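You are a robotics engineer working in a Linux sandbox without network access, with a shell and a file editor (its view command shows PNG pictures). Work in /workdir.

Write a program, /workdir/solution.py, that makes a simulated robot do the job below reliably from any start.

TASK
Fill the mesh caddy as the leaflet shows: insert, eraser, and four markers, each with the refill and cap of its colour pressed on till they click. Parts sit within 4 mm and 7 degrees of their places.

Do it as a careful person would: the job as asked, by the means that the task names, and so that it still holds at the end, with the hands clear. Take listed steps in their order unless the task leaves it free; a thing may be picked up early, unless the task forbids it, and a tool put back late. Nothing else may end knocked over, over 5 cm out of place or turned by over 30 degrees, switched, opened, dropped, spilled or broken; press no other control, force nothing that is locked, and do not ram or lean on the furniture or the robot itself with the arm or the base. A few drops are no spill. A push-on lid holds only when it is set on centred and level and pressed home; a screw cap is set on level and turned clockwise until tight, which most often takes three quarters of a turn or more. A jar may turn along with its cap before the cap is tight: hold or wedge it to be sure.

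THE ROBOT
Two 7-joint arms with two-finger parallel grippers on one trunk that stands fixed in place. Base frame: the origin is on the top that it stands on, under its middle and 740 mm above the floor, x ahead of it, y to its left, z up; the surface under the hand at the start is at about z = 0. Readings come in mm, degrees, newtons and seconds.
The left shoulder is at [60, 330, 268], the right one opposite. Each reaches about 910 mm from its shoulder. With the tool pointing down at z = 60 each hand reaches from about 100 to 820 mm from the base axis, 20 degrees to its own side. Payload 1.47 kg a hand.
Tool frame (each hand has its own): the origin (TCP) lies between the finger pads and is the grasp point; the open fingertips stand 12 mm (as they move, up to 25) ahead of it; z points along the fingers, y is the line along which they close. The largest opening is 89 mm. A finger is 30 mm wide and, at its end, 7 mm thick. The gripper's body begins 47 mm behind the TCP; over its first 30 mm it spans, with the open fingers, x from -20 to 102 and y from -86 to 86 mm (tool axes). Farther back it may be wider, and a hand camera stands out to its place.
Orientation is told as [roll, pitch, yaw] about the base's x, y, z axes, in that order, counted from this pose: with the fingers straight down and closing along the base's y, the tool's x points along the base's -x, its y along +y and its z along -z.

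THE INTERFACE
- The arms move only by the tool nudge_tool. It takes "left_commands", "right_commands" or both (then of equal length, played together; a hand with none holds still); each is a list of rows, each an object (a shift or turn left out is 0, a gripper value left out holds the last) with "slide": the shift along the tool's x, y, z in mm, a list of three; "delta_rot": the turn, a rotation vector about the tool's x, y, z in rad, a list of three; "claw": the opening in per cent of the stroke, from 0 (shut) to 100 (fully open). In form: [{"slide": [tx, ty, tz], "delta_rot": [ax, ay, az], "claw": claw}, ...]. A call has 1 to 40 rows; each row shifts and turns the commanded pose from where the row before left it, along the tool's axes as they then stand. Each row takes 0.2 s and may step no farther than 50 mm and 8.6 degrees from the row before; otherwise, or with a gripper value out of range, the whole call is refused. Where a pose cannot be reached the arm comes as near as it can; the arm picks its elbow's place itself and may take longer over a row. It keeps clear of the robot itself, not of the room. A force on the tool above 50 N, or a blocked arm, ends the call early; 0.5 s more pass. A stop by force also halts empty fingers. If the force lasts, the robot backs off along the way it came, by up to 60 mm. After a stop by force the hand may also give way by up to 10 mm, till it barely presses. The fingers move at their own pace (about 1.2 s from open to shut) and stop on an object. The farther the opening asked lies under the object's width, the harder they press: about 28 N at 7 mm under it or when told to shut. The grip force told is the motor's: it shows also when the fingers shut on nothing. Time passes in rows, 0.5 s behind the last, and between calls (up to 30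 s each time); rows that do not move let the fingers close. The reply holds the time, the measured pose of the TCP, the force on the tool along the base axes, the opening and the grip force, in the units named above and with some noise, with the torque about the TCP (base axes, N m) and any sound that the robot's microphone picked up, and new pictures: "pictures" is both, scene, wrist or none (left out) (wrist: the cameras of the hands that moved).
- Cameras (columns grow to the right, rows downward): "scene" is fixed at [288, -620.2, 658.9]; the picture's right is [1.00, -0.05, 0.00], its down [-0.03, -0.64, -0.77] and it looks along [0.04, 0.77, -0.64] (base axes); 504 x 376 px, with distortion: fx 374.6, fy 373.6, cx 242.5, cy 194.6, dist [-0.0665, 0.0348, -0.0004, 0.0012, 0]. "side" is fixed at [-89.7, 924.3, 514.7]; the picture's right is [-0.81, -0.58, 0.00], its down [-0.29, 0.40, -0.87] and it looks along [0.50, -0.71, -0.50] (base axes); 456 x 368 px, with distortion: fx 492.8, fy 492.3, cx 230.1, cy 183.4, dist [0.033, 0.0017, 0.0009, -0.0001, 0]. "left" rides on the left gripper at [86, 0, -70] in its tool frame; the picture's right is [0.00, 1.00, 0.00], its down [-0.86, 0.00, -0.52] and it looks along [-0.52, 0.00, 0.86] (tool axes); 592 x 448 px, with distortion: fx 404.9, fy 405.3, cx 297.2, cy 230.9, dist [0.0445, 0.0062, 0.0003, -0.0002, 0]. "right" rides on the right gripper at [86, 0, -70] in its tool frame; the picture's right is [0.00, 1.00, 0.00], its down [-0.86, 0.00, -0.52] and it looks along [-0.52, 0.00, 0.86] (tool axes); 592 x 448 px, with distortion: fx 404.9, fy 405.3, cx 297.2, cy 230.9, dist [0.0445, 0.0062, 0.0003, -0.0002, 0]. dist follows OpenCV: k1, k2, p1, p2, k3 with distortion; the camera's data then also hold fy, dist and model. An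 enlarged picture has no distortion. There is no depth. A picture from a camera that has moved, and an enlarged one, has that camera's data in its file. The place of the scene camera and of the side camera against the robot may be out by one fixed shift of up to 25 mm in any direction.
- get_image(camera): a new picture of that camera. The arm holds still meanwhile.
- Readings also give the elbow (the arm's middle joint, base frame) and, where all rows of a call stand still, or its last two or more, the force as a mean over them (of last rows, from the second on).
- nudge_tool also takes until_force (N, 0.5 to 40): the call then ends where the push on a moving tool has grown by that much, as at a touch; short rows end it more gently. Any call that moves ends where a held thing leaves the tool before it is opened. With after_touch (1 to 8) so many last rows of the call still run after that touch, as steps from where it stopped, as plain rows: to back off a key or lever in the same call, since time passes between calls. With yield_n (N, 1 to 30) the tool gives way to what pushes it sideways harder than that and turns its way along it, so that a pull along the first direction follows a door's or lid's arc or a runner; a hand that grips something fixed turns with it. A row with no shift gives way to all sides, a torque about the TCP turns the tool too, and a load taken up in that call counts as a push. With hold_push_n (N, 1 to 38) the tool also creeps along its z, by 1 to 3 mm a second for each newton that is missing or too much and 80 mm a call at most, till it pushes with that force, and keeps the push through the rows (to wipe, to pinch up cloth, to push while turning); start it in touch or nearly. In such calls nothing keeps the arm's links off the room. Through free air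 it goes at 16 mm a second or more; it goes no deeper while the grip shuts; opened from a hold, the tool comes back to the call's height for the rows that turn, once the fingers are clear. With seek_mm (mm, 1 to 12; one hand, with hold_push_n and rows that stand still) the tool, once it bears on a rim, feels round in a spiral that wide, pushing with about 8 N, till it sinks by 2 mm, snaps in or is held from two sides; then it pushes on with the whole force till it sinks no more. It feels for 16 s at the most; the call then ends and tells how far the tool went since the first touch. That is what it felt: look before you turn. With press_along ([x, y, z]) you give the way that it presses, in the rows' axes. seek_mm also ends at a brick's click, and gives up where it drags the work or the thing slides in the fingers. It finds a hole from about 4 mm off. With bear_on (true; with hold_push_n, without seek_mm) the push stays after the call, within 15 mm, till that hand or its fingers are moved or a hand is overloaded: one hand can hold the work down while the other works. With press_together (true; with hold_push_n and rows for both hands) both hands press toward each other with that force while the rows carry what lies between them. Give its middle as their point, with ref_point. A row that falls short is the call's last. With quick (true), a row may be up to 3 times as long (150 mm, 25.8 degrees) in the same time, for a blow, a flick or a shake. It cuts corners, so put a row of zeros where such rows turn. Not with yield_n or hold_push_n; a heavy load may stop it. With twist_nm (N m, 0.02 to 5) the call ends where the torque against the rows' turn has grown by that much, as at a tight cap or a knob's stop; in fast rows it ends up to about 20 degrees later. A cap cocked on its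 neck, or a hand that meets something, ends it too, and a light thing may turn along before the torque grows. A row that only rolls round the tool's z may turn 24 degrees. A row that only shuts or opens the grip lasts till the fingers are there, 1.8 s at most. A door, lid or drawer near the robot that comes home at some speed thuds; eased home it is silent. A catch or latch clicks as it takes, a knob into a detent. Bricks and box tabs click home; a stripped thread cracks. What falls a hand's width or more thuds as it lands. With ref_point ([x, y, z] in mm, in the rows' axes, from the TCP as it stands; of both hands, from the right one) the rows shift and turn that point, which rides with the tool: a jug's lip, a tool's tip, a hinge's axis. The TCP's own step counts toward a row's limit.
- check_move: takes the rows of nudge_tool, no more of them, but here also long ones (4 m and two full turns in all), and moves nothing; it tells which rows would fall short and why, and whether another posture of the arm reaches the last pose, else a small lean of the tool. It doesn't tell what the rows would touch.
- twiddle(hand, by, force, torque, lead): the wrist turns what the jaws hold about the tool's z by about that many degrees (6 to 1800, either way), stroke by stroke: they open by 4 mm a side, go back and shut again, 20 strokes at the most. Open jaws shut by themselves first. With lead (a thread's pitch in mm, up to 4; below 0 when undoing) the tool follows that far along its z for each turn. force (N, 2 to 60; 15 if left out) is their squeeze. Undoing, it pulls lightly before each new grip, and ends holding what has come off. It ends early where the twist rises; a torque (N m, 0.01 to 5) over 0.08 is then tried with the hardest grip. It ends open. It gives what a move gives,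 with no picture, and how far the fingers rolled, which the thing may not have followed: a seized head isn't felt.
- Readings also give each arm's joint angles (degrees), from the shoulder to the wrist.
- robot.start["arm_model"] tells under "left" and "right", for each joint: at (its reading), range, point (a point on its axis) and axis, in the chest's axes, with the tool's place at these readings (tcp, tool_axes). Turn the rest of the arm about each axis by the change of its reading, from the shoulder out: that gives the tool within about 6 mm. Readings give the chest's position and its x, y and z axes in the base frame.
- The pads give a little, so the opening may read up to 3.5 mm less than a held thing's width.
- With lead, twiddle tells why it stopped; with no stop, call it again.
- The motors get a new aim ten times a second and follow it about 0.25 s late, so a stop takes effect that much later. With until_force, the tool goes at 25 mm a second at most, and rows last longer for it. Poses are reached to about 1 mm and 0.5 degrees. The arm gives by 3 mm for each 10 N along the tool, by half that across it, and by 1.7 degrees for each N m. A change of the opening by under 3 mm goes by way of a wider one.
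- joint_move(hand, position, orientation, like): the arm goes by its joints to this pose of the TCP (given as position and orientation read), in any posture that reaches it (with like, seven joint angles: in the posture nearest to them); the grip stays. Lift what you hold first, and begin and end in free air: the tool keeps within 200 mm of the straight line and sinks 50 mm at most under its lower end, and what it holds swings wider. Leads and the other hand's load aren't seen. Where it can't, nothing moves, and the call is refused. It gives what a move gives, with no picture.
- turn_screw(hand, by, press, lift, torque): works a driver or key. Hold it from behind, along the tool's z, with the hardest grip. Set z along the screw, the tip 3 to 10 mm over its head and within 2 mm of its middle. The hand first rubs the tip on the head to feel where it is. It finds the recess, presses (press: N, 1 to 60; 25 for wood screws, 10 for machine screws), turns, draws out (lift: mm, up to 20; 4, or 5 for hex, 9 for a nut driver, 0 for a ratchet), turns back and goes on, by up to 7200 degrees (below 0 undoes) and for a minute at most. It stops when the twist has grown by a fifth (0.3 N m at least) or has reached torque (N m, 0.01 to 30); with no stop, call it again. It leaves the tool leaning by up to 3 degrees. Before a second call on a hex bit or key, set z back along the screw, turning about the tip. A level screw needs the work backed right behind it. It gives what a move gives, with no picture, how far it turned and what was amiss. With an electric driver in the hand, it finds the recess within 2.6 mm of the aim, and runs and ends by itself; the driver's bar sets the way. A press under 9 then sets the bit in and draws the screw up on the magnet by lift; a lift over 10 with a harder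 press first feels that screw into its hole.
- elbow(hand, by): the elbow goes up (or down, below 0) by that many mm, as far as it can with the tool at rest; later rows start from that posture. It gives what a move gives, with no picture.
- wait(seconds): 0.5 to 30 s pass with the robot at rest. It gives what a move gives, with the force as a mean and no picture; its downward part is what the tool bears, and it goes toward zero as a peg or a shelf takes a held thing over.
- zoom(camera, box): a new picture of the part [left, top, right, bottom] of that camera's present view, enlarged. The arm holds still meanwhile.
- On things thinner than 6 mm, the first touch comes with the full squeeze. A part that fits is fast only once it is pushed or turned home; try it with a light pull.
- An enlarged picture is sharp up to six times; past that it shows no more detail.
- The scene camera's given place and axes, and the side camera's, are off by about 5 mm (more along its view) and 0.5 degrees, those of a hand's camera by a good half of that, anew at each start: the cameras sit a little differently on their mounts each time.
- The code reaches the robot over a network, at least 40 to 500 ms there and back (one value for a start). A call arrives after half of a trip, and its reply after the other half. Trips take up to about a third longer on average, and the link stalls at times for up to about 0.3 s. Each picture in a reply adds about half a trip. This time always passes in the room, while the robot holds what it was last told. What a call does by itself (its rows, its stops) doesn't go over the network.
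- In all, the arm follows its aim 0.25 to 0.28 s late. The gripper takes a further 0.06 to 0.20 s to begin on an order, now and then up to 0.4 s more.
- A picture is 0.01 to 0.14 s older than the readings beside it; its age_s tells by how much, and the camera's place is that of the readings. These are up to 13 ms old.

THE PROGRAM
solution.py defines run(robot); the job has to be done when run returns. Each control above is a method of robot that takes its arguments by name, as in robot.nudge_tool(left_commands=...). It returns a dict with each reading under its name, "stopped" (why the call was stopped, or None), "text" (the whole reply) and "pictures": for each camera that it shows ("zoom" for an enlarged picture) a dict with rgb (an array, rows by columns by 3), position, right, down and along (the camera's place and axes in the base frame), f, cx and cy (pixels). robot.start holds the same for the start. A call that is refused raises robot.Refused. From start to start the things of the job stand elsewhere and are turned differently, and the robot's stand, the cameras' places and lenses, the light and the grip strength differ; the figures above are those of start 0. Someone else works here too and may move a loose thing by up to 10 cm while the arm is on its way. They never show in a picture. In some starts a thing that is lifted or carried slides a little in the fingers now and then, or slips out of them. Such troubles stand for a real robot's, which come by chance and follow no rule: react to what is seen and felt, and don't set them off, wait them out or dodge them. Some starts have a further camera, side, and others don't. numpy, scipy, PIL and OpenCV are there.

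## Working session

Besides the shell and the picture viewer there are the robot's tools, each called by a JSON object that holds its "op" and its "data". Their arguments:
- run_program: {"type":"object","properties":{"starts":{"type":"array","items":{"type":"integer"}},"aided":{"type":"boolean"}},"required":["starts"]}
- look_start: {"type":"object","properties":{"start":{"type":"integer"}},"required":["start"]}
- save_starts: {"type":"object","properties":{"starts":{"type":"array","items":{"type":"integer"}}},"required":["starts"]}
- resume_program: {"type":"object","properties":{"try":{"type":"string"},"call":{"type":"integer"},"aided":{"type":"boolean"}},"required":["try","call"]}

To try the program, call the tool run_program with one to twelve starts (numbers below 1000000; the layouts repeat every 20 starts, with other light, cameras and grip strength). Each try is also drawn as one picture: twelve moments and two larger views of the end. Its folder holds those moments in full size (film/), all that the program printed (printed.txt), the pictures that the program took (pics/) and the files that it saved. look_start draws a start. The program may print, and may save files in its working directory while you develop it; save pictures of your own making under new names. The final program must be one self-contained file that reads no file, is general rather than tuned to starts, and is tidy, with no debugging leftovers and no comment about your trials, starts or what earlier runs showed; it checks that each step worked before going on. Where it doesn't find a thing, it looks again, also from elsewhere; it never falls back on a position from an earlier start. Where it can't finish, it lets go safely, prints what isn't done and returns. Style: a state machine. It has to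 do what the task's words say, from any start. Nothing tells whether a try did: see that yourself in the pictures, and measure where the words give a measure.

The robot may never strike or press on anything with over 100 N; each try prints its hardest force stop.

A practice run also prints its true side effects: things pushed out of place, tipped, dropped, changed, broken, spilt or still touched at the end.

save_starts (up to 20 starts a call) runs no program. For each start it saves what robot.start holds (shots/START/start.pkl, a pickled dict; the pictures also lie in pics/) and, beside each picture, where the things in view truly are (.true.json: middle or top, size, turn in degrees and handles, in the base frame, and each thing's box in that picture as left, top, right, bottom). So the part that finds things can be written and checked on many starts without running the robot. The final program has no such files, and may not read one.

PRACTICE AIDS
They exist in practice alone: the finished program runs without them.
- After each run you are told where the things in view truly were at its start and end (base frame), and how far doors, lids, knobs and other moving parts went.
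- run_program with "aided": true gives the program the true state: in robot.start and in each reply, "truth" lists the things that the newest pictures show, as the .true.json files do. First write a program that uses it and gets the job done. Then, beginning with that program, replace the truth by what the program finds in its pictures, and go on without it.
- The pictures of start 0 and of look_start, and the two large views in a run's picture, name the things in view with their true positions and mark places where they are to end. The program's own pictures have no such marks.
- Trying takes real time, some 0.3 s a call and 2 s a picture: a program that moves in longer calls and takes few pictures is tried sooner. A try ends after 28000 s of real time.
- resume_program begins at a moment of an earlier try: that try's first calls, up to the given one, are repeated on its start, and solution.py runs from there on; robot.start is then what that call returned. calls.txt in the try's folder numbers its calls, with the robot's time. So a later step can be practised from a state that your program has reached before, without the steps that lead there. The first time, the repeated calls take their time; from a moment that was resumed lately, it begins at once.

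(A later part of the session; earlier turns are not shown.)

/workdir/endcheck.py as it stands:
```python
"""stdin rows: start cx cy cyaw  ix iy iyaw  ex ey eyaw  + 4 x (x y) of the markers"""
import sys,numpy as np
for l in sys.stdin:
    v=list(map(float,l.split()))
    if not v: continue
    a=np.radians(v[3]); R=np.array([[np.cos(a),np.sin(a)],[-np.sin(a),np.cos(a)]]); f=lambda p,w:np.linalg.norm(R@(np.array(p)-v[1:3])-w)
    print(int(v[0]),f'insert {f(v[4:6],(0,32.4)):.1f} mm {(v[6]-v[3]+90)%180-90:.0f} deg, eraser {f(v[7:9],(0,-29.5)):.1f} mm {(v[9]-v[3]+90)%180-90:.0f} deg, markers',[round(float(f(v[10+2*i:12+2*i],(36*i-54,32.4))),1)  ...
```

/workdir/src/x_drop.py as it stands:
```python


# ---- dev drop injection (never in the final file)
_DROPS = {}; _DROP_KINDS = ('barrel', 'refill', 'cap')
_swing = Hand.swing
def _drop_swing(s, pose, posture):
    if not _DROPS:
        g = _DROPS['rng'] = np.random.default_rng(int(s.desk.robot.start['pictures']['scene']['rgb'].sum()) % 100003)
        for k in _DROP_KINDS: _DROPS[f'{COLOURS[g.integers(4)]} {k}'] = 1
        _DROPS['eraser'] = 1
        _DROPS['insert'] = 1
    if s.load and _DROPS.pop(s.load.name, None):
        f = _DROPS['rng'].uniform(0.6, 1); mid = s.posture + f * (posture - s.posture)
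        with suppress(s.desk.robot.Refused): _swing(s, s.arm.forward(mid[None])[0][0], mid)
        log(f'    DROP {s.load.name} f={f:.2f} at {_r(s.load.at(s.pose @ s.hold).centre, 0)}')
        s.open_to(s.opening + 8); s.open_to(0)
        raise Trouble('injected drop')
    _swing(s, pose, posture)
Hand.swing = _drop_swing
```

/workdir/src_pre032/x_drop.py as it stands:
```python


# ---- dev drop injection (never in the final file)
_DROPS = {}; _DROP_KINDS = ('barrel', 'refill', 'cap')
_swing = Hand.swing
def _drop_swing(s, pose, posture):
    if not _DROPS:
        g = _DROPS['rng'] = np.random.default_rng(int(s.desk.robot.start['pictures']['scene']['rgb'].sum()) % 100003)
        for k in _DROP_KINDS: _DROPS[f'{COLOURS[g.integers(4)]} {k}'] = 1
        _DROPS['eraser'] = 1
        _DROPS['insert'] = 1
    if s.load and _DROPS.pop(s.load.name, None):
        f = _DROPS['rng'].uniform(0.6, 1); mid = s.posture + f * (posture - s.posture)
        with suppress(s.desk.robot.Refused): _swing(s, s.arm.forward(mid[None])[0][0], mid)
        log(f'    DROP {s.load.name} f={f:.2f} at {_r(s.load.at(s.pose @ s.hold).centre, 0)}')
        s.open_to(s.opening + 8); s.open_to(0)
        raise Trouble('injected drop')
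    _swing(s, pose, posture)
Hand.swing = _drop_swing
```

{"op": "run_program", "data": {"starts": [25001,26002,27003,28005,29007,30008,31009,32010,33012,34013,35016,36019]}}

```text
start 25001: the program ran to its end; ended at 1305 s after 711 calls; force stops 0; side effects: none; picture: runs/033_start25001/film.png
truly, at the start (base frame, mm): mesh caddy middle [361.0, -16.0, 22.0], turned 44.0 degrees; pen insert middle [375.0, -240.0, 26.0], turned 77.0 degrees; board eraser middle [171.0, 399.0, 16.0], turned -180.0 degrees; black marker barrel middle [265.0, 211.0, 10.0], turned 101.0 degrees; red marker barrel middle [324.0, 338.0, 10.0], turned 113.0 degrees; blue marker barrel middle [208.0, 139.0, 10.0], turned 89.0 degrees; green marker barrel middle [398.0, 188.0, 10.0], turned 88.0 degrees; black refill middle [259.0, -274.0, 51.0], turned -82.0 degrees; black pen cap middle [193.0, -274.0, 23.0], turned -93.0 degrees; red refill middle [247.0, -191.0, 51.0], turned -82.0 degrees; red pen cap middle [77.0, -197.0, 23.0], turned 76.0 degrees; blue refill middle [265.0, -315.0, 51.0], turned -82.0 degrees; blue pen cap middle [171.0, 13.0, 23.0], turned 94.0 degrees; green refill middle [253.0, -232.0, 51.0], turned -82.0 degrees; green pen cap middle [389.0, -444.0, 23.0], turned -116.0 degrees; index card box middle [585.0, -440.0, 45.0], turned -95.0 degrees
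truly, at the end (base frame, mm): mesh caddy middle [361.0, -16.0, 22.0], turned 44.0 degrees; pen insert middle [337.0, 6.0, 30.0], turned 44.0 degrees; board eraser middle [379.0, -36.0, 20.0], turned 44.0 degrees; black marker barrel middle [298.0, -33.0, 52.0], turned -151.0 degrees; red marker barrel middle [325.0, -6.0, 52.0], turned -128.0 degrees; blue marker barrel middle [351.0, 19.0, 52.0], turned -120.0 degrees; green marker barrel middle [376.0, 44.0, 52.0], turned -90.0 degrees; black refill middle [298.0, -33.0, 80.0], turned -45.0 degrees; black pen cap middle [298.0, -33.0, 112.0], turned 71.0 degrees; red refill middle [325.0, -6.0, 80.0], turned -58.0 degrees; red pen cap middle [325.0, -6.0, 112.0], turned 61.0 degrees; blue refill middle [351.0, 19.0, 80.0], turned -31.0 degrees; blue pen cap middle [351.0, 19.0, 112.0], turned 90.0 degrees; green refill middle [376.0, 44.0, 80.0], turned -120.0 degrees; green pen cap middle [376.0, 44.0, 112.0], turned -27.0 degrees
The caddy is filled.

start 26002: the program ran to its end; ended at 1335 s after 773 calls; force stops 0; side effects: none; picture: runs/033_start26002/film.png
truly, at the start (base frame, mm): mesh caddy middle [327.0, -63.0, 22.0], turned 105.0 degrees; pen insert middle [429.0, -271.0, 26.0], turned -86.0 degrees; board eraser middle [452.0, 212.0, 16.0], turned 138.0 degrees; black marker barrel middle [285.0, 154.0, 10.0], turned 89.0 degrees; red marker barrel middle [336.0, 327.0, 10.0], turned 112.0 degrees; blue marker barrel middle [280.0, 94.0, 10.0], turned 110.0 degrees; green marker barrel middle [297.0, 244.0, 10.0], turned 102.0 degrees; black refill middle [341.0, -279.0, 51.0], turned -84.0 degrees; black pen cap middle [172.0, -325.0, 11.0], turned 74.0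 degrees; red refill middle [332.0, -195.0, 51.0], turned -84.0 degrees; red pen cap middle [426.0, -455.0, 23.0], turned -133.0 degrees; blue refill middle [345.0, -320.0, 51.0], turned -84.0 degrees; blue pen cap middle [201.0, -261.0, 23.0], turned 118.0 degrees; green refill middle [337.0, -237.0, 51.0], turned -84.0 degrees; green pen cap middle [135.0, -88.0, 23.0], turned -128.0 degrees; refill rack middle [339.0, -258.0, 18.0], turned -84.0 degrees
truly, at the end (base frame, mm): mesh caddy middle [327.0, -63.0, 22.0], turned 105.0 degrees; pen insert middle [295.0, -71.0, 30.0], turned -75.0 degrees; board eraser middle [355.0, -56.0, 20.0], turned 105.0 degrees; black marker barrel middle [309.0, -124.0, 52.0], turned -136.0 degrees; red marker barrel middle [299.0, -89.0, 52.0], turned -102.0 degrees; blue marker barrel middle [290.0, -53.0, 52.0], turned -106.0 degrees; green marker barrel middle [281.0, -17.0, 52.0], turned -106.0 degrees; black refill middle [309.0, -124.0, 80.0], turned -46.0 degrees; black pen cap middle [309.0, -124.0, 112.0], turned 150.0 degrees; red refill middle [299.0, -89.0, 80.0], turned -65.0 degrees; red pen cap middle [299.0, -89.0, 112.0], turned -131.0 degrees; blue refill middle [290.0, -53.0, 80.0], turned -76.0 degrees; blue pen cap middle [290.0, -53.0, 112.0], turned 28.0 degrees; green refill middle [281.0, -17.0, 80.0], turned -76.0 degrees; green pen cap middle [281.0, -17.0, 112.0], turned -162.0 degrees
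Setback: the right arm finds no way to the work.
The caddy is filled.

start 27003: the program ran to its end; ended at 1222 s after 771 calls; force stops 0; side effects: none; picture: runs/033_start27003/film.png
truly, at the start (base frame, mm): mesh caddy middle [351.0, -39.0, 22.0], turned 89.0 degrees; pen insert middle [492.0, -247.0, 26.0], turned -91.0 degrees; board eraser middle [468.0, 170.0, 16.0], turned 68.0 degrees; black marker barrel middle [352.0, 218.0, 10.0], turned 83.0 degrees; red marker barrel middle [320.0, 345.0, 10.0], turned 81.0 degrees; blue marker barrel middle [268.0, 95.0, 10.0], turned 113.0 degrees; green marker barrel middle [222.0, 212.0, 10.0], turned 68.0 degrees; black refill middle [348.0, -300.0, 51.0], turned -95.0 degrees; black pen cap middle [171.0, -387.0, 23.0], turned -178.0 degrees; red refill middle [355.0, -216.0, 51.0], turned -95.0 degrees; red pen cap middle [183.0, 4.0, 23.0], turned 138.0 degrees; blue refill middle [345.0, -342.0, 51.0], turned -95.0 degrees; blue pen cap middle [220.0, -280.0, 23.0], turned -97.0 degrees; green refill middle [352.0, -258.0, 51.0], turned -95.0 degrees; green pen cap middle [248.0, -106.0, 23.0], turned -172.0 degrees; leaflet middle [647.0, 27.0, 133.0], turned -89.0 degrees
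truly, at the end (base frame, mm): mesh caddy middle [351.0, -39.0, 22.0], turned 89.0 degrees; pen insert middle [318.0, -38.0, 30.0], turned -92.0 degrees; board eraser middle [381.0, -40.0, 20.0], turned 90.0 degrees; black marker barrel middle [317.0, -92.0, 52.0], turned -134.0 degrees; red marker barrel middle [319.0, -56.0, 52.0], turned -107.0 degrees; blue marker barrel middle [320.0, -20.0, 52.0], turned -106.0 degrees; green marker barrel middle [321.0, 17.0, 52.0], turned -62.0 degrees; black refill middle [317.0, -92.0, 80.0], turned -47.0 degrees; black pen cap middle [317.0, -92.0, 112.0], turned 136.0 degrees; red refill middle [319.0, -56.0, 80.0], turned -67.0 degrees; red pen cap middle [319.0, -56.0, 112.0], turned 169.0 degrees; blue refill middle [320.0, -20.0, 80.0], turned -89.0 degrees; blue pen cap middle [320.0, -20.0, 112.0], turned -18.0 degrees; green refill middle [321.0, 17.0, 80.0], turned -94.0 degrees; green pen cap middle [321.0, 17.0, 112.0], turned 148.0 degrees
Setback: the insert is not where it was.
The caddy is filled.

start 28005: the program ran to its end; ended at 1252 s after 706 calls; force stops 0; side effects: none; picture: runs/033_start28005/film.png
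truly, at the start (base frame, mm): mesh caddy middle [430.0, 103.0, 22.0], turned -69.0 degrees; pen insert middle [235.0, 141.0, 26.0], turned -153.0 degrees; board eraser middle [511.0, 359.0, 16.0], turned 32.0 degrees; black marker barrel middle [444.0, 258.0, 10.0], turned 102.0 degrees; red marker barrel middle [288.0, 448.0, 10.0], turned 105.0 degrees; blue marker barrel middle [278.0, 272.0, 10.0], turned 96.0 degrees; green marker barrel middle [237.0, 352.0, 10.0], turned 110.0 degrees; black refill middle [343.0, -172.0, 51.0], turned -94.0 degrees; black pen cap middle [127.0, -212.0, 23.0], turned -37.0 degrees; red refill middle [349.0, -88.0, 51.0], turned -94.0 degrees; red pen cap middle [485.0, -167.0, 23.0], turned -36.0 degrees; blue refill middle [340.0, -214.0, 51.0], turned -94.0 degrees; blue pen cap middle [164.0, -113.0, 23.0], turned -2.0 degrees; green refill middle [346.0, -130.0, 51.0], turned -94.0 degrees; green pen cap middle [439.0, -93.0, 23.0], turned -90.0 degrees; board magnet box middle [635.0, 520.0, 30.0], turned -83.0 degrees
truly, at the end (base frame, mm): mesh caddy middle [430.0, 103.0, 22.0], turned -69.0 degrees; pen insert middle [462.0, 114.0, 30.0], turned 111.0 degrees; board eraser middle [403.0, 92.0, 20.0], turned -69.0 degrees; black marker barrel middle [441.0, 164.0, 52.0], turned -69.0 degrees; red marker barrel middle [455.0, 131.0, 52.0], turned -84.0 degrees; blue marker barrel middle [469.0, 98.0, 52.0], turned -85.0 degrees; green marker barrel middle [482.0, 64.0, 52.0], turned 80.0 degrees; black refill middle [441.0, 164.0, 80.0], turned -69.0 degrees; black pen cap middle [442.0, 164.0, 112.0], turned 60.0 degrees; red refill middle [455.0, 131.0, 80.0], turned -75.0 degrees; red pen cap middle [455.0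, 131.0, 112.0], turned -19.0 degrees; blue pen cap middle [469.0, 98.0, 112.0], turned -145.0 degrees; green refill middle [482.0, 64.0, 80.0], turned -85.0 degrees; green pen cap middle [482.0, 64.0, 112.0], turned -114.0 degrees
The caddy is filled.

start 29007: the program ran to its end; ended at 1187 s after 679 calls; force stops 0; side effects: none; picture: runs/033_start29007/film.png
truly, at the start (base frame, mm): mesh caddy middle [278.0, 17.0, 22.0], turned 61.0 degrees; pen insert middle [296.0, -175.0, 26.0], turned 167.0 degrees; board eraser middle [577.0, 242.0, 16.0], turned -101.0 degrees; black marker barrel middle [218.0, 220.0, 10.0], turned 97.0 degrees; red marker barrel middle [319.0, 345.0, 10.0], turned 108.0 degrees; blue marker barrel middle [367.0, 193.0, 10.0], turned 90.0 degrees; green marker barrel middle [417.0, 286.0, 10.0], turned 92.0 degrees; black refill middle [424.0, -254.0, 51.0], turned -98.0 degrees; black pen cap middle [466.0, -78.0, 23.0], turned 25.0 degrees; red refill middle [435.0, -171.0, 51.0], turned -98.0 degrees; red pen cap middle [404.0, 11.0, 23.0], turned 148.0 degrees; blue refill middle [418.0, -296.0, 51.0], turned -98.0 degrees; blue pen cap middle [128.0, -241.0, 23.0], turned -94.0 degrees; green refill middle [430.0, -213.0, 51.0], turned -98.0 degrees; green pen cap middle [262.0, -312.0, 23.0], turned -155.0 degrees; refill rack middle [427.0, -234.0, 18.0], turned -98.0 degrees
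truly, at the end (base frame, mm): mesh caddy middle [278.0, 17.0, 22.0], turned 61.0 degrees; pen insert middle [249.0, 33.0, 30.0], turned -119.0 degrees; board eraser middle [304.0, 4.0, 20.0], turned -119.0 degrees; black marker barrel middle [223.0, -14.0, 52.0], turned -177.0 degrees; red marker barrel middle [240.0, 17.0, 52.0], turned -133.0 degrees; blue marker barrel middle [258.0, 49.0, 52.0], turned -133.0 degrees; green marker barrel middle [275.0, 80.0, 52.0], turned -135.0 degrees; black refill middle [223.0, -14.0, 80.0], turned -46.0 degrees; black pen cap middle [223.0, -14.0, 112.0], turned 21.0 degrees; red refill middle [240.0, 17.0, 80.0], turned -52.0 degrees; red pen cap middle [240.0, 17.0, 112.0], turned 163.0 degrees; blue refill middle [258.0, 49.0, 80.0], turned -121.0 degrees; blue pen cap middle [258.0, 49.0, 112.0], turned -76.0 degrees; green refill middle [275.0, 80.0, 80.0], turned -121.0 degrees; green pen cap middle [275.0, 80.0, 112.0], turned -97.0 degrees
The caddy is filled.

start 30008: the program ran to its end; ended at 1198 s after 650 calls; force stops 0; side effects: none; picture: runs/033_start30008/film.png
truly, at the start (base frame, mm): mesh caddy middle [399.0, -167.0, 22.0], turned 170.0 degrees; pen insert middle [226.0, -508.0, 26.0], turned 130.0 degrees; board eraser middle [479.0, 223.0, 16.0], turned -152.0 degrees; black marker barrel middle [392.0, 114.0, 10.0], turned 81.0 degrees; red marker barrel middle [297.0, 225.0, 10.0], turned 85.0 degrees; blue marker barrel middle [214.0, -25.0, 10.0], turned 115.0 degrees; green marker barrel middle [238.0, 144.0, 10.0], turned 107.0 degrees; black refill middle [407.0, -413.0, 51.0], turned -85.0 degrees; black pen cap middle [367.0, -20.0, 23.0], turned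 155.0 degrees; red refill middle [399.0, -329.0, 51.0], turned -85.0 degrees; red pen cap middle [322.0, -410.0, 23.0], turned 78.0 degrees; blue refill middle [411.0, -455.0, 51.0], turned -85.0 degrees; blue pen cap middle [438.0, 51.0, 23.0], turned 91.0 degrees; green refill middle [403.0, -371.0, 51.0], turned -85.0 degrees; green pen cap middle [479.0, -320.0, 23.0], turned -37.0 degrees; leaflet middle [625.0, -168.0, 133.0], turned -93.0 degrees
truly, at the end (base frame, mm): mesh caddy middle [399.0, -167.0, 22.0], turned 170.0 degrees; pen insert middle [394.0, -199.0, 30.0], turned 171.0 degrees; board eraser middle [404.0, -139.0, 20.0], turned 170.0 degrees; black marker barrel middle [446.0, -207.0, 52.0], turned -84.0 degrees; red marker barrel middle [411.0, -201.0, 52.0], turned 6.0 degrees; blue marker barrel middle [376.0, -196.0, 52.0], turned -10.0 degrees; green marker barrel middle [341.0, -190.0, 52.0], turned -10.0 degrees; black refill middle [446.0, -207.0, 80.0], turned -8.0 degrees; black pen cap middle [446.0, -207.0, 112.0], turned 146.0 degrees; red refill middle [411.0, -201.0, 80.0], turned -22.0 degrees; red pen cap middle [411.0, -201.0, 112.0], turned 85.0 degrees; blue refill middle [376.0, -196.0, 80.0], turned -40.0 degrees; blue pen cap middle [376.0, -196.0, 112.0], turned 64.0 degrees; green refill middle [341.0, -190.0, 80.0], turned -56.0 degrees; green pen cap middle [341.0, -190.0, 112.0], turned 105.0 degrees
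The caddy is filled.

start 31009: the program ran to its end; ended at 1287 s after 694 calls; force stops 0; side effects: none; picture: runs/033_start31009/film.png
truly, at the start (base frame, mm): mesh caddy middle [198.0, -78.0, 22.0], turned 5.0 degrees; pen insert middle [453.0, -219.0, 26.0], turned -113.0 degrees; board eraser middle [461.0, 317.0, 16.0], turned -176.0 degrees; black marker barrel middle [379.0, 215.0, 10.0], turned 100.0 degrees; red marker barrel middle [197.0, 314.0, 10.0], turned 115.0 degrees; blue marker barrel middle [327.0, 154.0, 10.0], turned 80.0 degrees; green marker barrel middle [206.0, 227.0, 10.0], turned 82.0 degrees; black refill middle [340.0, -280.0, 51.0], turned -68.0 degrees; black pen cap middle [336.0, -31.0, 23.0], turned -54.0 degrees; red refill middle [309.0, -202.0, 51.0], turned -68.0 degrees; red pen cap middle [416.0, 59.0, 23.0], turned -161.0 degrees; blue refill middle [356.0, -319.0, 51.0], turned -68.0 degrees; blue pen cap middle [243.0, 73.0, 23.0], turned -11.0 degrees; green refill middle [324.0, -241.0, 51.0], turned -68.0 degrees; green pen cap middle [241.0, -311.0, 23.0], turned -100.0 degrees; leaflet middle [628.0, 32.0, 133.0], turned -93.0 degrees
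truly, at the end (base frame, mm): mesh caddy middle [198.0, -78.0, 22.0], turned 5.0 degrees; pen insert middle [195.0, -47.0, 30.0], turned -175.0 degrees; board eraser middle [201.0, -105.0, 20.0], turned -175.0 degrees; black marker barrel middle [142.0, -50.0, 52.0], turned 48.0 degrees; red marker barrel middle [178.0, -48.0, 52.0], turned 30.0 degrees; blue marker barrel middle [214.0, -46.0, 52.0], turned -40.0 degrees; green marker barrel middle [250.0, -42.0, 52.0], turned -114.0 degrees; black refill middle [142.0, -50.0, 80.0], turned -12.0 degrees; black pen cap middle [142.0, -50.0, 112.0], turned -35.0 degrees; red refill middle [178.0, -48.0, 80.0], turned -39.0 degrees; red pen cap middle [178.0, -48.0, 112.0], turned -156.0 degrees; blue pen cap middle [214.0, -46.0, 112.0], turned -24.0 degrees; green refill middle [250.0, -42.0, 80.0], turned 20.0 degrees; green pen cap middle [250.0, -42.0, 112.0], turned -107.0 degrees
The caddy is filled.

start 32010: the program ran to its end; ended at 1383 s after 712 calls; force stops 0; side effects: none; picture: runs/033_start32010/film.png
truly, at the start (base frame, mm): mesh caddy middle [381.0, -20.0, 22.0], turned 109.0 degrees; pen insert middle [454.0, -236.0, 26.0], turned 91.0 degrees; board eraser middle [443.0, 256.0, 16.0], turned 108.0 degrees; black marker barrel middle [306.0, 213.0, 10.0], turned 73.0 degrees; red marker barrel middle [251.0, 339.0, 10.0], turned 72.0 degrees; blue marker barrel middle [189.0, 20.0, 10.0], turned 100.0 degrees; green marker barrel middle [335.0, 274.0, 10.0], turned 93.0 degrees; black refill middle [366.0, -316.0, 51.0], turned -84.0 degrees; black pen cap middle [210.0, -371.0, 23.0], turned -168.0 degrees; red refill middle [357.0, -232.0, 51.0],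 turned -84.0 degrees; red pen cap middle [142.0, -72.0, 23.0], turned -95.0 degrees; blue refill middle [371.0, -358.0, 51.0], turned -84.0 degrees; blue pen cap middle [252.0, 159.0, 23.0], turned -6.0 degrees; green refill middle [362.0, -274.0, 51.0], turned -84.0 degrees; green pen cap middle [223.0, -121.0, 23.0], turned -170.0 degrees; leaflet middle [629.0, 10.0, 133.0], turned -96.0 degrees
truly, at the end (base frame, mm): mesh caddy middle [381.0, -20.0, 22.0], turned 109.0 degrees; pen insert middle [350.0, -32.0, 30.0], turned 109.0 degrees; board eraser middle [406.0, -12.0, 20.0], turned 109.0 degrees; black marker barrel middle [367.0, -82.0, 52.0], turned 65.0 degrees; red marker barrel middle [356.0, -50.0, 52.0], turned -86.0 degrees; blue marker barrel middle [344.0, -14.0, 52.0], turned -87.0 degrees; green marker barrel middle [334.0, 20.0, 52.0], turned -101.0 degrees; black refill middle [367.0, -82.0, 80.0], turned -38.0 degrees; black pen cap middle [367.0, -82.0, 112.0], turned 151.0 degrees; red refill middle [356.0, -50.0, 80.0], turned -55.0 degrees; red pen cap middle [356.0, -50.0, 112.0], turned -150.0 degrees; blue refill middle [344.0, -14.0, 80.0], turned -73.0 degrees; blue pen cap middle [344.0, -14.0, 112.0], turned 12.0 degrees; green refill middle [334.0, 20.0, 80.0], turned -72.0 degrees; green pen cap middle [334.0, 20.0, 112.0], turned -137.0 degrees
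Setback: the red cap is not where it was.
The caddy is filled.

start 33012: the program ran to its end; ended at 1179 s after 745 calls; force stops 0; side effects: none; picture: runs/033_start33012/film.png
truly, at the start (base frame, mm): mesh caddy middle [355.0, 30.0, 22.0], turned -152.0 degrees; pen insert middle [75.0, -155.0, 26.0], turned -91.0 degrees; board eraser middle [370.0, 426.0, 16.0], turned -6.0 degrees; black marker barrel middle [332.0, 208.0, 10.0], turned 98.0 degrees; red marker barrel middle [239.0, 339.0, 10.0], turned 112.0 degrees; blue marker barrel middle [371.0, 159.0, 10.0], turned 88.0 degrees; green marker barrel middle [451.0, 288.0, 10.0], turned 90.0 degrees; black refill middle [269.0, -229.0, 51.0], turned -88.0 degrees; black pen cap middle [443.0, -126.0, 23.0], turned 18.0 degrees; red refill middle [266.0, -145.0, 51.0], turned -88.0 degrees; red pen cap middle [394.0, -124.0, 23.0], turned -89.0 degrees; blue refill middle [271.0, -271.0, 51.0], turned -88.0 degrees; blue pen cap middle [161.0, 144.0, 23.0], turned -31.0 degrees; green refill middle [268.0, -187.0, 51.0], turned -88.0 degrees; green pen cap middle [190.0, -265.0, 23.0], turned -131.0 degrees; leaflet middle [614.0, -11.0, 133.0], turned -90.0 degrees
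truly, at the end (base frame, mm): mesh caddy middle [355.0, 30.0, 22.0], turned -152.0 degrees; pen insert middle [370.0, 0.0, 30.0], turned -153.0 degrees; board eraser middle [340.0, 56.0, 20.0], turned 28.0 degrees; black marker barrel middle [418.0, 26.0, 52.0], turned 73.0 degrees; red marker barrel middle [386.0, 8.0, 52.0], turned 43.0 degrees; blue marker barrel middle [355.0, -8.0, 52.0], turned 46.0 degrees; green marker barrel middle [321.0, -25.0, 52.0], turned 31.0 degrees; black refill middle [418.0, 26.0, 80.0], turned 29.0 degrees; black pen cap middle [418.0, 26.0, 112.0], turned -12.0 degrees; red refill middle [386.0, 8.0, 80.0], turned -149.0 degrees; red pen cap middle [386.0, 8.0, 112.0], turned -97.0 degrees; blue refill middle [355.0, -8.0, 80.0], turned -79.0 degrees; blue pen cap middle [355.0, -8.0, 112.0], turned 0.0 degrees; green refill middle [321.0, -25.0, 80.0], turned -78.0 degrees; green pen cap middle [321.0, -25.0, 112.0], turned 32.0 degrees
Setback: the left hand met something on its way down.
Setback: the eraser is not where it was.
The caddy is filled.

start 34013: the program ran to its end; ended at 1321 s after 723 calls; force stops 0; side effects: none; picture: runs/033_start34013/film.png
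truly, at the start (base frame, mm): mesh caddy middle [248.0, -62.0, 22.0], turned 144.0 degrees; pen insert middle [383.0, -312.0, 26.0], turned 104.0 degrees; board eraser middle [413.0, 256.0, 16.0], turned 135.0 degrees; black marker barrel middle [175.0, 153.0, 10.0], turned 87.0 degrees; red marker barrel middle [394.0, 138.0, 10.0], turned 58.0 degrees; blue marker barrel middle [273.0, 63.0, 10.0], turned 90.0 degrees; green marker barrel middle [179.0, 233.0, 10.0], turned 106.0 degrees; black refill middle [210.0, -333.0, 51.0], turned -75.0 degrees; black pen cap middle [342.0, -473.0, 23.0], turned 67.0 degrees; red refill middle [189.0, -251.0, 51.0], turned -75.0 degrees; red pen cap middle [85.0, 17.0, 23.0], turned -155.0 degrees; blue refill middle [220.0, -373.0, 51.0], turned -75.0 degrees; blue pen cap middle [437.0, -112.0, 23.0], turned -59.0 degrees; green refill middle [199.0, -292.0, 51.0], turned -75.0 degrees; green pen cap middle [430.0, -189.0, 23.0], turned -21.0 degrees; leaflet middle [585.0, -78.0, 133.0], turned -95.0 degrees
truly, at the end (base frame, mm): mesh caddy middle [248.0, -62.0, 22.0], turned 144.0 degrees; pen insert middle [229.0, -89.0, 30.0], turned 144.0 degrees; board eraser middle [264.0, -39.0, 20.0], turned 144.0 degrees; black marker barrel middle [273.0, -120.0, 52.0], turned 9.0 degrees; red marker barrel middle [244.0, -99.0, 52.0], turned -51.0 degrees; blue marker barrel middle [214.0, -77.0, 52.0], turned -51.0 degrees; green marker barrel middle [185.0, -56.0, 52.0], turned -95.0 degrees; black refill middle [273.0, -120.0, 80.0], turned -111.0 degrees; black pen cap middle [273.0, -120.0, 112.0], turned 15.0 degrees; red refill middle [244.0, -99.0, 80.0], turned -128.0 degrees; red pen cap middle [244.0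, -99.0, 112.0], turned 122.0 degrees; blue refill middle [214.0, -77.0, 80.0], turned -96.0 degrees; blue pen cap middle [214.0, -77.0, 112.0], turned -37.0 degrees; green refill middle [185.0, -56.0, 80.0], turned -5.0 degrees; green pen cap middle [185.0, -56.0, 112.0], turned 50.0 degrees
The caddy is filled.

start 35016: the program ran to its end; ended at 1244 s after 655 calls; force stops 0; side effects: none; picture: runs/033_start35016/film.png
truly, at the start (base frame, mm): mesh caddy middle [151.0, -139.0, 22.0], turned -147.0 degrees; pen insert middle [387.0, -363.0, 26.0], turned -73.0 degrees; board eraser middle [383.0, -189.0, 16.0], turned 142.0 degrees; black marker barrel middle [308.0, 60.0, 10.0], turned 106.0 degrees; red marker barrel middle [330.0, 194.0, 10.0], turned 84.0 degrees; blue marker barrel middle [348.0, -27.0, 10.0], turned 84.0 degrees; green marker barrel middle [165.0, 15.0, 10.0], turned 94.0 degrees; black refill middle [255.0, -386.0, 51.0], turned -75.0 degrees; black pen cap middle [65.0, -442.0, 23.0], turned -73.0 degrees; red refill middle [233.0, -304.0, 51.0], turned -75.0 degrees; red pen cap middle [330.0, -98.0, 23.0], turned 139.0 degrees; blue refill middle [266.0, -426.0, 51.0], turned -75.0 degrees; blue pen cap middle [174.0, -362.0, 23.0], turned 27.0 degrees; green refill middle [244.0, -345.0, 51.0], turned -75.0 degrees; green pen cap middle [446.0, -543.0, 23.0], turned -62.0 degrees; leaflet middle [584.0, -187.0, 133.0], turned -93.0 degrees
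truly, at the end (base frame, mm): mesh caddy middle [151.0, -139.0, 22.0], turned -147.0 degrees; pen insert middle [168.0, -167.0, 30.0], turned 33.0 degrees; board eraser middle [136.0, -115.0, 20.0], turned 33.0 degrees; black marker barrel middle [214.0, -138.0, 52.0], turned -118.0 degrees; red marker barrel middle [183.0, -158.0, 52.0], turned -116.0 degrees; blue marker barrel middle [154.0, -176.0, 52.0], turned -132.0 degrees; green marker barrel middle [123.0, -196.0, 52.0], turned 172.0 degrees; black refill middle [214.0, -138.0, 80.0], turned 18.0 degrees; black pen cap middle [214.0, -137.0, 112.0], turned 46.0 degrees; red refill middle [183.0, -158.0, 80.0], turned -69.0 degrees; red pen cap middle [183.0, -158.0, 112.0], turned 128.0 degrees; blue refill middle [154.0, -176.0, 80.0], turned -12.0 degrees; blue pen cap middle [154.0, -176.0, 112.0], turned 76.0 degrees; green refill middle [123.0, -196.0, 80.0], turned -27.0 degrees; green pen cap middle [123.0, -196.0, 112.0], turned 77.0 degrees
The caddy is filled.

start 36019: the program ran to its end; ended at 1116 s after 684 calls; force stops 0; side effects: none; picture: runs/033_start36019/film.png
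truly, at the start (base frame, mm): mesh caddy middle [340.0, 25.0, 22.0], turned 33.0 degrees; pen insert middle [470.0, -328.0, 26.0], turned -57.0 degrees; board eraser middle [479.0, 427.0, 16.0], turned -107.0 degrees; black marker barrel middle [367.0, 252.0, 10.0], turned 97.0 degrees; red marker barrel middle [337.0, 419.0, 10.0], turned 78.0 degrees; blue marker barrel middle [268.0, 185.0, 10.0], turned 93.0 degrees; green marker barrel middle [283.0, 324.0, 10.0], turned 86.0 degrees; black refill middle [343.0, -261.0, 51.0], turned -99.0 degrees; black pen cap middle [178.0, -31.0, 23.0], turned 135.0 degrees; red refill middle [356.0, -178.0, 51.0], turned -99.0 degrees; red pen cap middle [79.0, -188.0, 23.0], turned 135.0 degrees; blue refill middle [336.0, -302.0, 51.0], turned -99.0 degrees; blue pen cap middle [267.0, -261.0, 23.0], turned 73.0 degrees; green refill middle [349.0, -219.0, 51.0], turned -99.0 degrees; green pen cap middle [259.0, -132.0, 23.0], turned 170.0 degrees; refill rack middle [346.0, -240.0, 18.0], turned -99.0 degrees
truly, at the end (base frame, mm): mesh caddy middle [340.0, 26.0, 22.0], turned 34.0 degrees; pen insert middle [322.0, 52.0, 30.0], turned 34.0 degrees; board eraser middle [356.0, 3.0, 20.0], turned -146.0 degrees; black marker barrel middle [277.0, 23.0, 52.0], turned 126.0 degrees; red marker barrel middle [307.0, 43.0, 52.0], turned 75.0 degrees; blue marker barrel middle [337.0, 62.0, 52.0], turned 78.0 degrees; green marker barrel middle [368.0, 82.0, 52.0], turned 153.0 degrees; black refill middle [277.0, 23.0, 80.0], turned -53.0 degrees; black pen cap middle [277.0, 23.0, 112.0], turned 109.0 degrees; red refill middle [307.0, 43.0, 80.0], turned -69.0 degrees; red pen cap middle [307.0, 43.0, 112.0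], turned 118.0 degrees; blue refill middle [337.0, 62.0, 80.0], turned 34.0 degrees; blue pen cap middle [337.0, 62.0, 112.0], turned 104.0 degrees; green refill middle [368.0, 82.0, 80.0], turned -146.0 degrees; green pen cap middle [368.0, 82.0, 112.0], turned 160.0 degrees
The caddy is filled.
```

```bash
cd /workdir && cp solution.py good_033.py && rm -rf src_033 && cp -r src src_033
python3 endcheck.py <<'E'
25001 361 -16 44 337 6 44 379 -36 44 298 -33 325 -6 351 19 376 44
26002 327 -63 105 295 -71 -75 355 -56 105 309 -124 299 -89 290 -53 281 -17
27003 351 -39 89 318 -38 -92 381 -40 90 317 -92 319 -56 320 -20 321 17
28005 430 103 -69 462 114 111 403 92 -69 441 164 455 131 469 98 482 64
29007 278 17 61 249 33 -119 304 4 -119 223 -14 240 17 258 49 275 80
30008 399 -167 170 394 -199 171 404 -139 170 446 -207 411 -201 376 -196 341 -190
31009 198 -78 5 195 -47 -175 201 -105 -175 142 -50 178 -48 214 -46 250 -42
32010 381 -20 109 350 -32 109 406 -12 109 367 -82 356 -50 344 -14 334 20
33012 355 30 -152 370 0 -153 340 56 28 418 26 386 8 355 -8 321 -25
34013 248 -62 144 229 -89 144 264 -39 144 273 -120 244 -99 214 -77 185 -56
35016 151 -139 -147 168 -167 33 136 -115 33 214 -138 183 -158 154 -176 123 -196
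36019 340 26 34 322 52 34 356 3 -146 277 23 307 43 337 62 368 82
E
cat runs/033_start33012/printed.txt; grep -n -i 'stopped\|force' runs/033_start33012/calls.txt | tail -8 | cut -c1-200
```

```text
25001 insert 2.0 mm 0 deg, eraser 2.8 mm 0 deg, markers [3.2, 1.0, 0.9, 1.6]
26002 insert 0.8 mm 0 deg, eraser 0.8 mm 0 deg, markers [0.8, 1.4, 1.4, 2.3]
27003 insert 0.7 mm -1 deg, eraser 0.7 mm 1 deg, markers [0.8, 0.8, 1.2, 2.0]
28005 insert 1.9 mm 0 deg, eraser 0.7 mm 0 deg, markers [1.0, 1.3, 2.3, 2.4]
29007 insert 0.7 mm 0 deg, eraser 1.3 mm 0 deg, markers [0.7, 0.9, 0.7, 0.8]
30008 insert 0.6 mm 1 deg, eraser 1.1 mm 0 deg, markers [1.4, 1.0, 0.4, 0.9]
31009 insert 1.3 mm 0 deg, eraser 2.4 mm 0 deg, markers [0.8, 1.0, 2.0, 1.4]
32010 insert 1.5 mm 0 deg, eraser 3.3 mm 0 deg, markers [1.0, 2.4, 0.7, 1.3]
33012 insert 1.4 mm -1 deg, eraser 1.2 mm 0 deg, markers [0.8, 1.8, 1.2, 1.9]
34013 insert 0.8 mm 0 deg, eraser 1.6 mm 0 deg, markers [0.4, 0.5, 0.7, 0.5]
35016 insert 1.0 mm 0 deg, eraser 1.3 mm 0 deg, markers [1.2, 1.8, 0.5, 0.5]
36019 insert 0.9 mm 0 deg, eraser 1.5 mm 0 deg, markers [0.4, 0.2, 0.9, 1.7]
Setback: the left hand met something on its way down.
Setback: the eraser is not where it was.
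The caddy is filled.
```

View /workdir/runs/033_start32010/film.png

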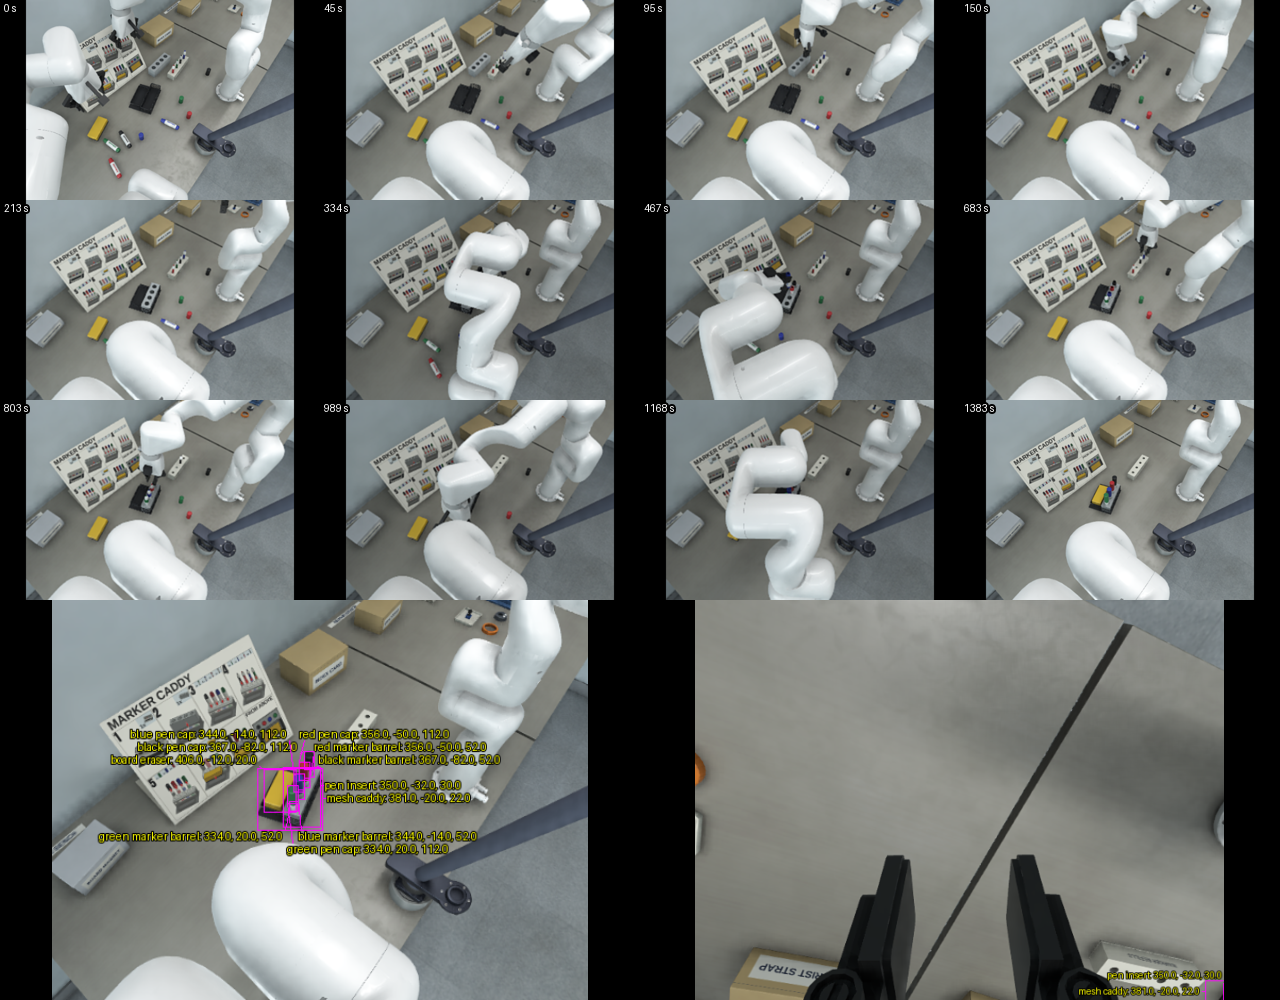

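```bash
cd /workdir && ls runs/033_start33012 | head; ls runs/033_start33012/pics | tail -32 | tr '\n' ' '; echo; tail -95 runs/033_start33012/calls.txt | cut -c1-120 | awk '{printf "%s | ", $0} END{print ""}' | cut -c1-3500
```

```text
calls.txt
film
film.png
pics
printed.txt
solution.py
723_zoom.json 723_zoom.png 727_zoom.json 727_zoom.png 730_zoom.json 730_zoom.png 734_zoom.json 734_zoom.png 741_zoom.json 741_zoom.png 744_zoom.json 744_zoom.png 747_zoom.json 747_zoom.png 755_zoom.json 755_zoom.png 758_zoom.json 758_zoom.png 761_zoom.json 761_zoom.png 766_zoom.json 766_zoom.png 770_zoom.json 770_zoom.png 781_zoom.json 781_zoom.png 784_zoom.json 784_zoom.png 787_zoom.json 787_zoom.png 798_zoom.json 798_zoom.png 
651 1022.8 s zoom | 652 1025.4 s nudge_tool | 653 1026.8 s nudge_tool | 654 1028.7 s nudge_tool | 655 1030.8 s nudge_tool | 656 1032.8 s joint_move | 657 1033.9 s wait | 658 1034.0 s zoom | 659 1037.8 s joint_move | 660 1038.9 s wait | 661 1039.0 s zoom | 662 1044.8 s joint_move | 663 1045.9 s wait | 664 1046.0 s zoom | 665 1052.1 s joint_move | 666 1052.2 s check_move | 667 1053.6 s nudge_tool | 668 1054.7 s wait | 669 1054.8 s zoom | 670 1057.1 s nudge_tool | 671 1059.3 s joint_move | 672 1060.4 s wait | 673 1060.5 s zoom | 674 1063.5 s joint_move | 675 1064.6 s wait | 676 1064.7 s zoom | 677 1066.5 s joint_move | 678 1067.6 s wait | 679 1067.7 s zoom | 680 1069.9 s joint_move | 681 1071.7 s joint_move | 682 1074.3 s joint_move | 683 1076.7 s nudge_tool | 684 1078.7 s joint_move | 685 1079.8 s wait | 686 1079.9 s zoom | 687 1082.9 s joint_move | 688 1084.0 s wait | 689 1084.1 s zoom | 690 1085.7 s joint_move | 691 1086.8 s wait | 692 1086.9 s zoom | 693 1091.0 s joint_move | 694 1093.6 s joint_move | 695 1096.3 s joint_move | 696 1099.2 s joint_move | 697 1101.8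 s joint_move | 698 1103.8 s joint_move | 699 1104.9 s wait | 700 1105.0 s zoom | 701 1108.5 s joint_move | 702 1109.5 s wait | 703 1109.7 s zoom | 704 1113.5 s joint_move | 705 1114.6 s wait | 706 1114.7 s zoom | 707 1120.7 s joint_move | 708 1120.8 s check_move | 709 1122.2 s nudge_tool | 710 1123.3 s wait | 711 1123.4 s zoom | 712 1128.6 s nudge_tool | 713 1129.7 s wait | 714 1129.8 s zoom | 715 1132.5 s nudge_tool | 716 1133.5 s nudge_tool | 717 1134.5 s nudge_tool | 718 1136.2 s nudge_tool | 719 1138.2 s nudge_tool | 720 1140.8 s nudge_tool | 721 1142.6 s nudge_tool | 722 1145.1 s joint_move | 723 1145.2 s check_move | 724 1146.3 s wait | 725 1146.4 s zoom | 726 1150.2 s nudge_tool | 727 1151.4 s wait | 728 1151.5 s zoom | 729 1155.5 s nudge_tool | 730 1156.6 s wait | 731 1156.7 s zoom | 732 1158.3 s nudge_tool | 733 1159.3 s nudge_tool | 734 1160.3 s nudge_tool | 735 1161.3 s nudge_tool | 736 1162.4 s nudge_tool | 737 1165.2 s nudge_tool | 738 1167.4 s nudge_tool | 739 1168.6 s nudge_tool | 740 1171.0 s nudge_tool | 741 1172.1 s wait | 742 1172.2 s zoom | 743 1174.3 s nudge_tool | 744 1176.4 s joint_move | 745 1179.2 s joint_move | 
```

```bash
cd /workdir && python3 - <<'E'
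import re,glob,json,os
L=[l.split() for l in open('runs/033_start33012/calls.txt') if l[0].isdigit()]
s=''.join({'zoom':'Z','nudge_tool':'n','wait':'w','joint_move':'J','check_move':'c'}[l[3]] for l in L)
print(s.replace('wZ','V'))
E
grep -B7 -A4 'met something' runs/032_start316/log.txt | cut -c1-170; grep -l 'met something on' runs/02[0-9]_*/printed.txt runs/03*/printed.txt
```

```text
JJJJVJVJVJJJJVJVJVJVJcnVnJcnVnJVJcnVnJJJcnVnJVJVJVJcnVnVnnnnnnnJcVnVnVnnnnnnnnnnnVnJJJJJVJcnVnJcnVnJVJcnVnJcnVnJcnVnVnnnnnnJcVnVnVnnnnnnnnnnVnnJcVnVnnnnnnnnnnnJcVnVnVnnnnnnnnnnVnnJcVnVnnnnnnJcVnVnVnnnnnnnVnnJcVnVnnnnnJcVnVnVnnnnnnVnnJcnVnVnnnnnnnnnnnJcVnVnVnnnnnnnnnnnnVnnJcVnVnnnnnnnJcVnVnVnnnnnnnnnnnnnnVnnJJJJcnVnVnnnnnnnnnnJcVnVnVnnnnnnnnnnnnVnnJcVnVnnnnnnJcVnVnVnnnnnnnnnnVnnJcnVnVnnnnnnJcVnVnVnnnnnnnnnnnnnVnJcVnVnnnnnnnJcVnVnVnnnnnnnnnnnnnnnnnnnnVnJcVnVnnnnnnnJcVnVnVnnnnnnnnnnnnnnnnnnnnVnJcVnVnnnnnnJcVnVnVnnnnnnnnnnnnnnVnJJJnJJVJVJVJcnVnVnnnnJVJVJVJcnVnJVJVJVJJJnJVJVJVJJJJJJVJVJVJcnVnVnnnnnnnJcVnVnVnnnnnnnnnVnJJ
    find_fallen insert views=4 q=0.56 ('[259.0,-201.0,32.0]', 'ERR[-2.4,6.5,8.9] yaw 0.1 tilt 90')
    v43 located insert stray=True [259.0,-201.0,32.0] up=[0.0,-0.95,-0.31] ERR[-2.4,6.5,8.9] yaw 0.1 tilt 90
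#182 t=329.9 r=494 choose insert right w=89.0 F=[-0.3,0.9,0.2]
#182 t=329.9 r=520 approach insert right w=89.0 F=[-0.3,0.9,0.2]
    #183 ODD joint_move 24.2s from [62.0,-14.0,-1.0,139.0,-10.0,84.0,-114.0] like [12.0,-30.0,0.0,149.0,19.0,81.0,-4.0] got [12.0,-30.0,-0.0,149.0,19.0,81.0,-4.0]
#190 t=362.8 r=535 grip insert right w=62.1 F=[-0.2,-0.5,0.1]
    #191 nudge_tool t=365.1 stopped=stopped in row 7 (right hand): the force on the tool changed by as much as was asked; the commanded pose now l heard=None
  TROUBLE the right hand met something on its way down
#191 t=365.1 r=536 recover insert right w=62.1 F=[0.1,-0.2,-0.7]
#193 t=368.4 r=538 choose insert right w=62.1 F=[0.2,0.2,-0.1]
#193 t=368.4 r=538 examine insert right w=62.1 F=[0.2,0.2,-0.1]
    find_fallen insert views=4 q=0.71 ('[262.0,-206.0,23.0]', 'ERR[-0.2,1.1,0.3] yaw -0.4 tilt 90')
runs/022_start1/printed.txt
runs/027_start112/printed.txt
runs/029_start203/printed.txt
runs/029_start219/printed.txt
runs/032_start316/printed.txt
runs/033_start33012/printed.txt
```

```bash
cd /workdir && python3 - <<'E'
import glob,cv2,numpy as np,json
L=[l.split() for l in open('runs/033_start33012/calls.txt') if l[0].isdigit()]
Z=[int(l[0]) for l in L if l[3]=='zoom']; P=sorted(glob.glob('runs/033_start33012/pics/*_zoom.png'),key=lambda p:int(p.split('/')[-1].split('_')[0])); print(len(Z),len(P))
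d=dict(zip(Z[::-1],P[::-1])); want=[z for z in Z if 645<=z<=714]; print(want)
pick=[want[0],want[1],669,711]
ims=[]
for z in pick:
    j=json.load(open(d[z][:-3]+'json')); print(z,np.round(j['position']),np.round(j['along'],2))
    im=cv2.resize(cv2.imread(d[z]),(444,336)); cv2.putText(im,str(z),(5,20),0,.7,(0,0,255),2); ims.append(im)
cv2.imwrite('v/a.png',np.vstack([np.hstack(ims[:2]),np.hstack(ims[2:])]))
E
```

```text
123 123
[648, 651, 658, 661, 664, 669, 673, 676, 679, 686, 689, 692, 700, 703, 706, 711, 714]
648 [491. 414. 210.] [-0.87  0.09 -0.48]
651 [492. 414. 106.] [-0.87  0.09 -0.48]
669 [490. 414. 210.] [-0.87  0.09 -0.48]
711 [547. 476. 238.] [-0.72 -0.01 -0.69]
```

View /workdir/v/a.png

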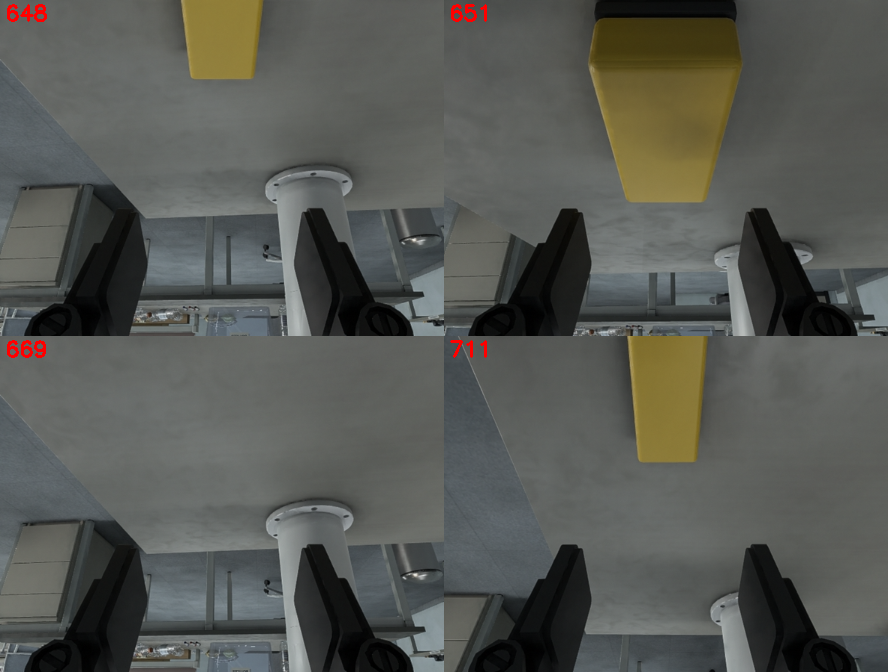

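```bash
cd /workdir
sed -i "s/_DROP_KINDS = ('barrel', 'refill', 'cap')/_DROP_KINDS = ('cap',)/" src/x_drop.py && ./build.sh src/x_snap.py src/x_log.py src/x_drop.py
```

```text
(no output)
```

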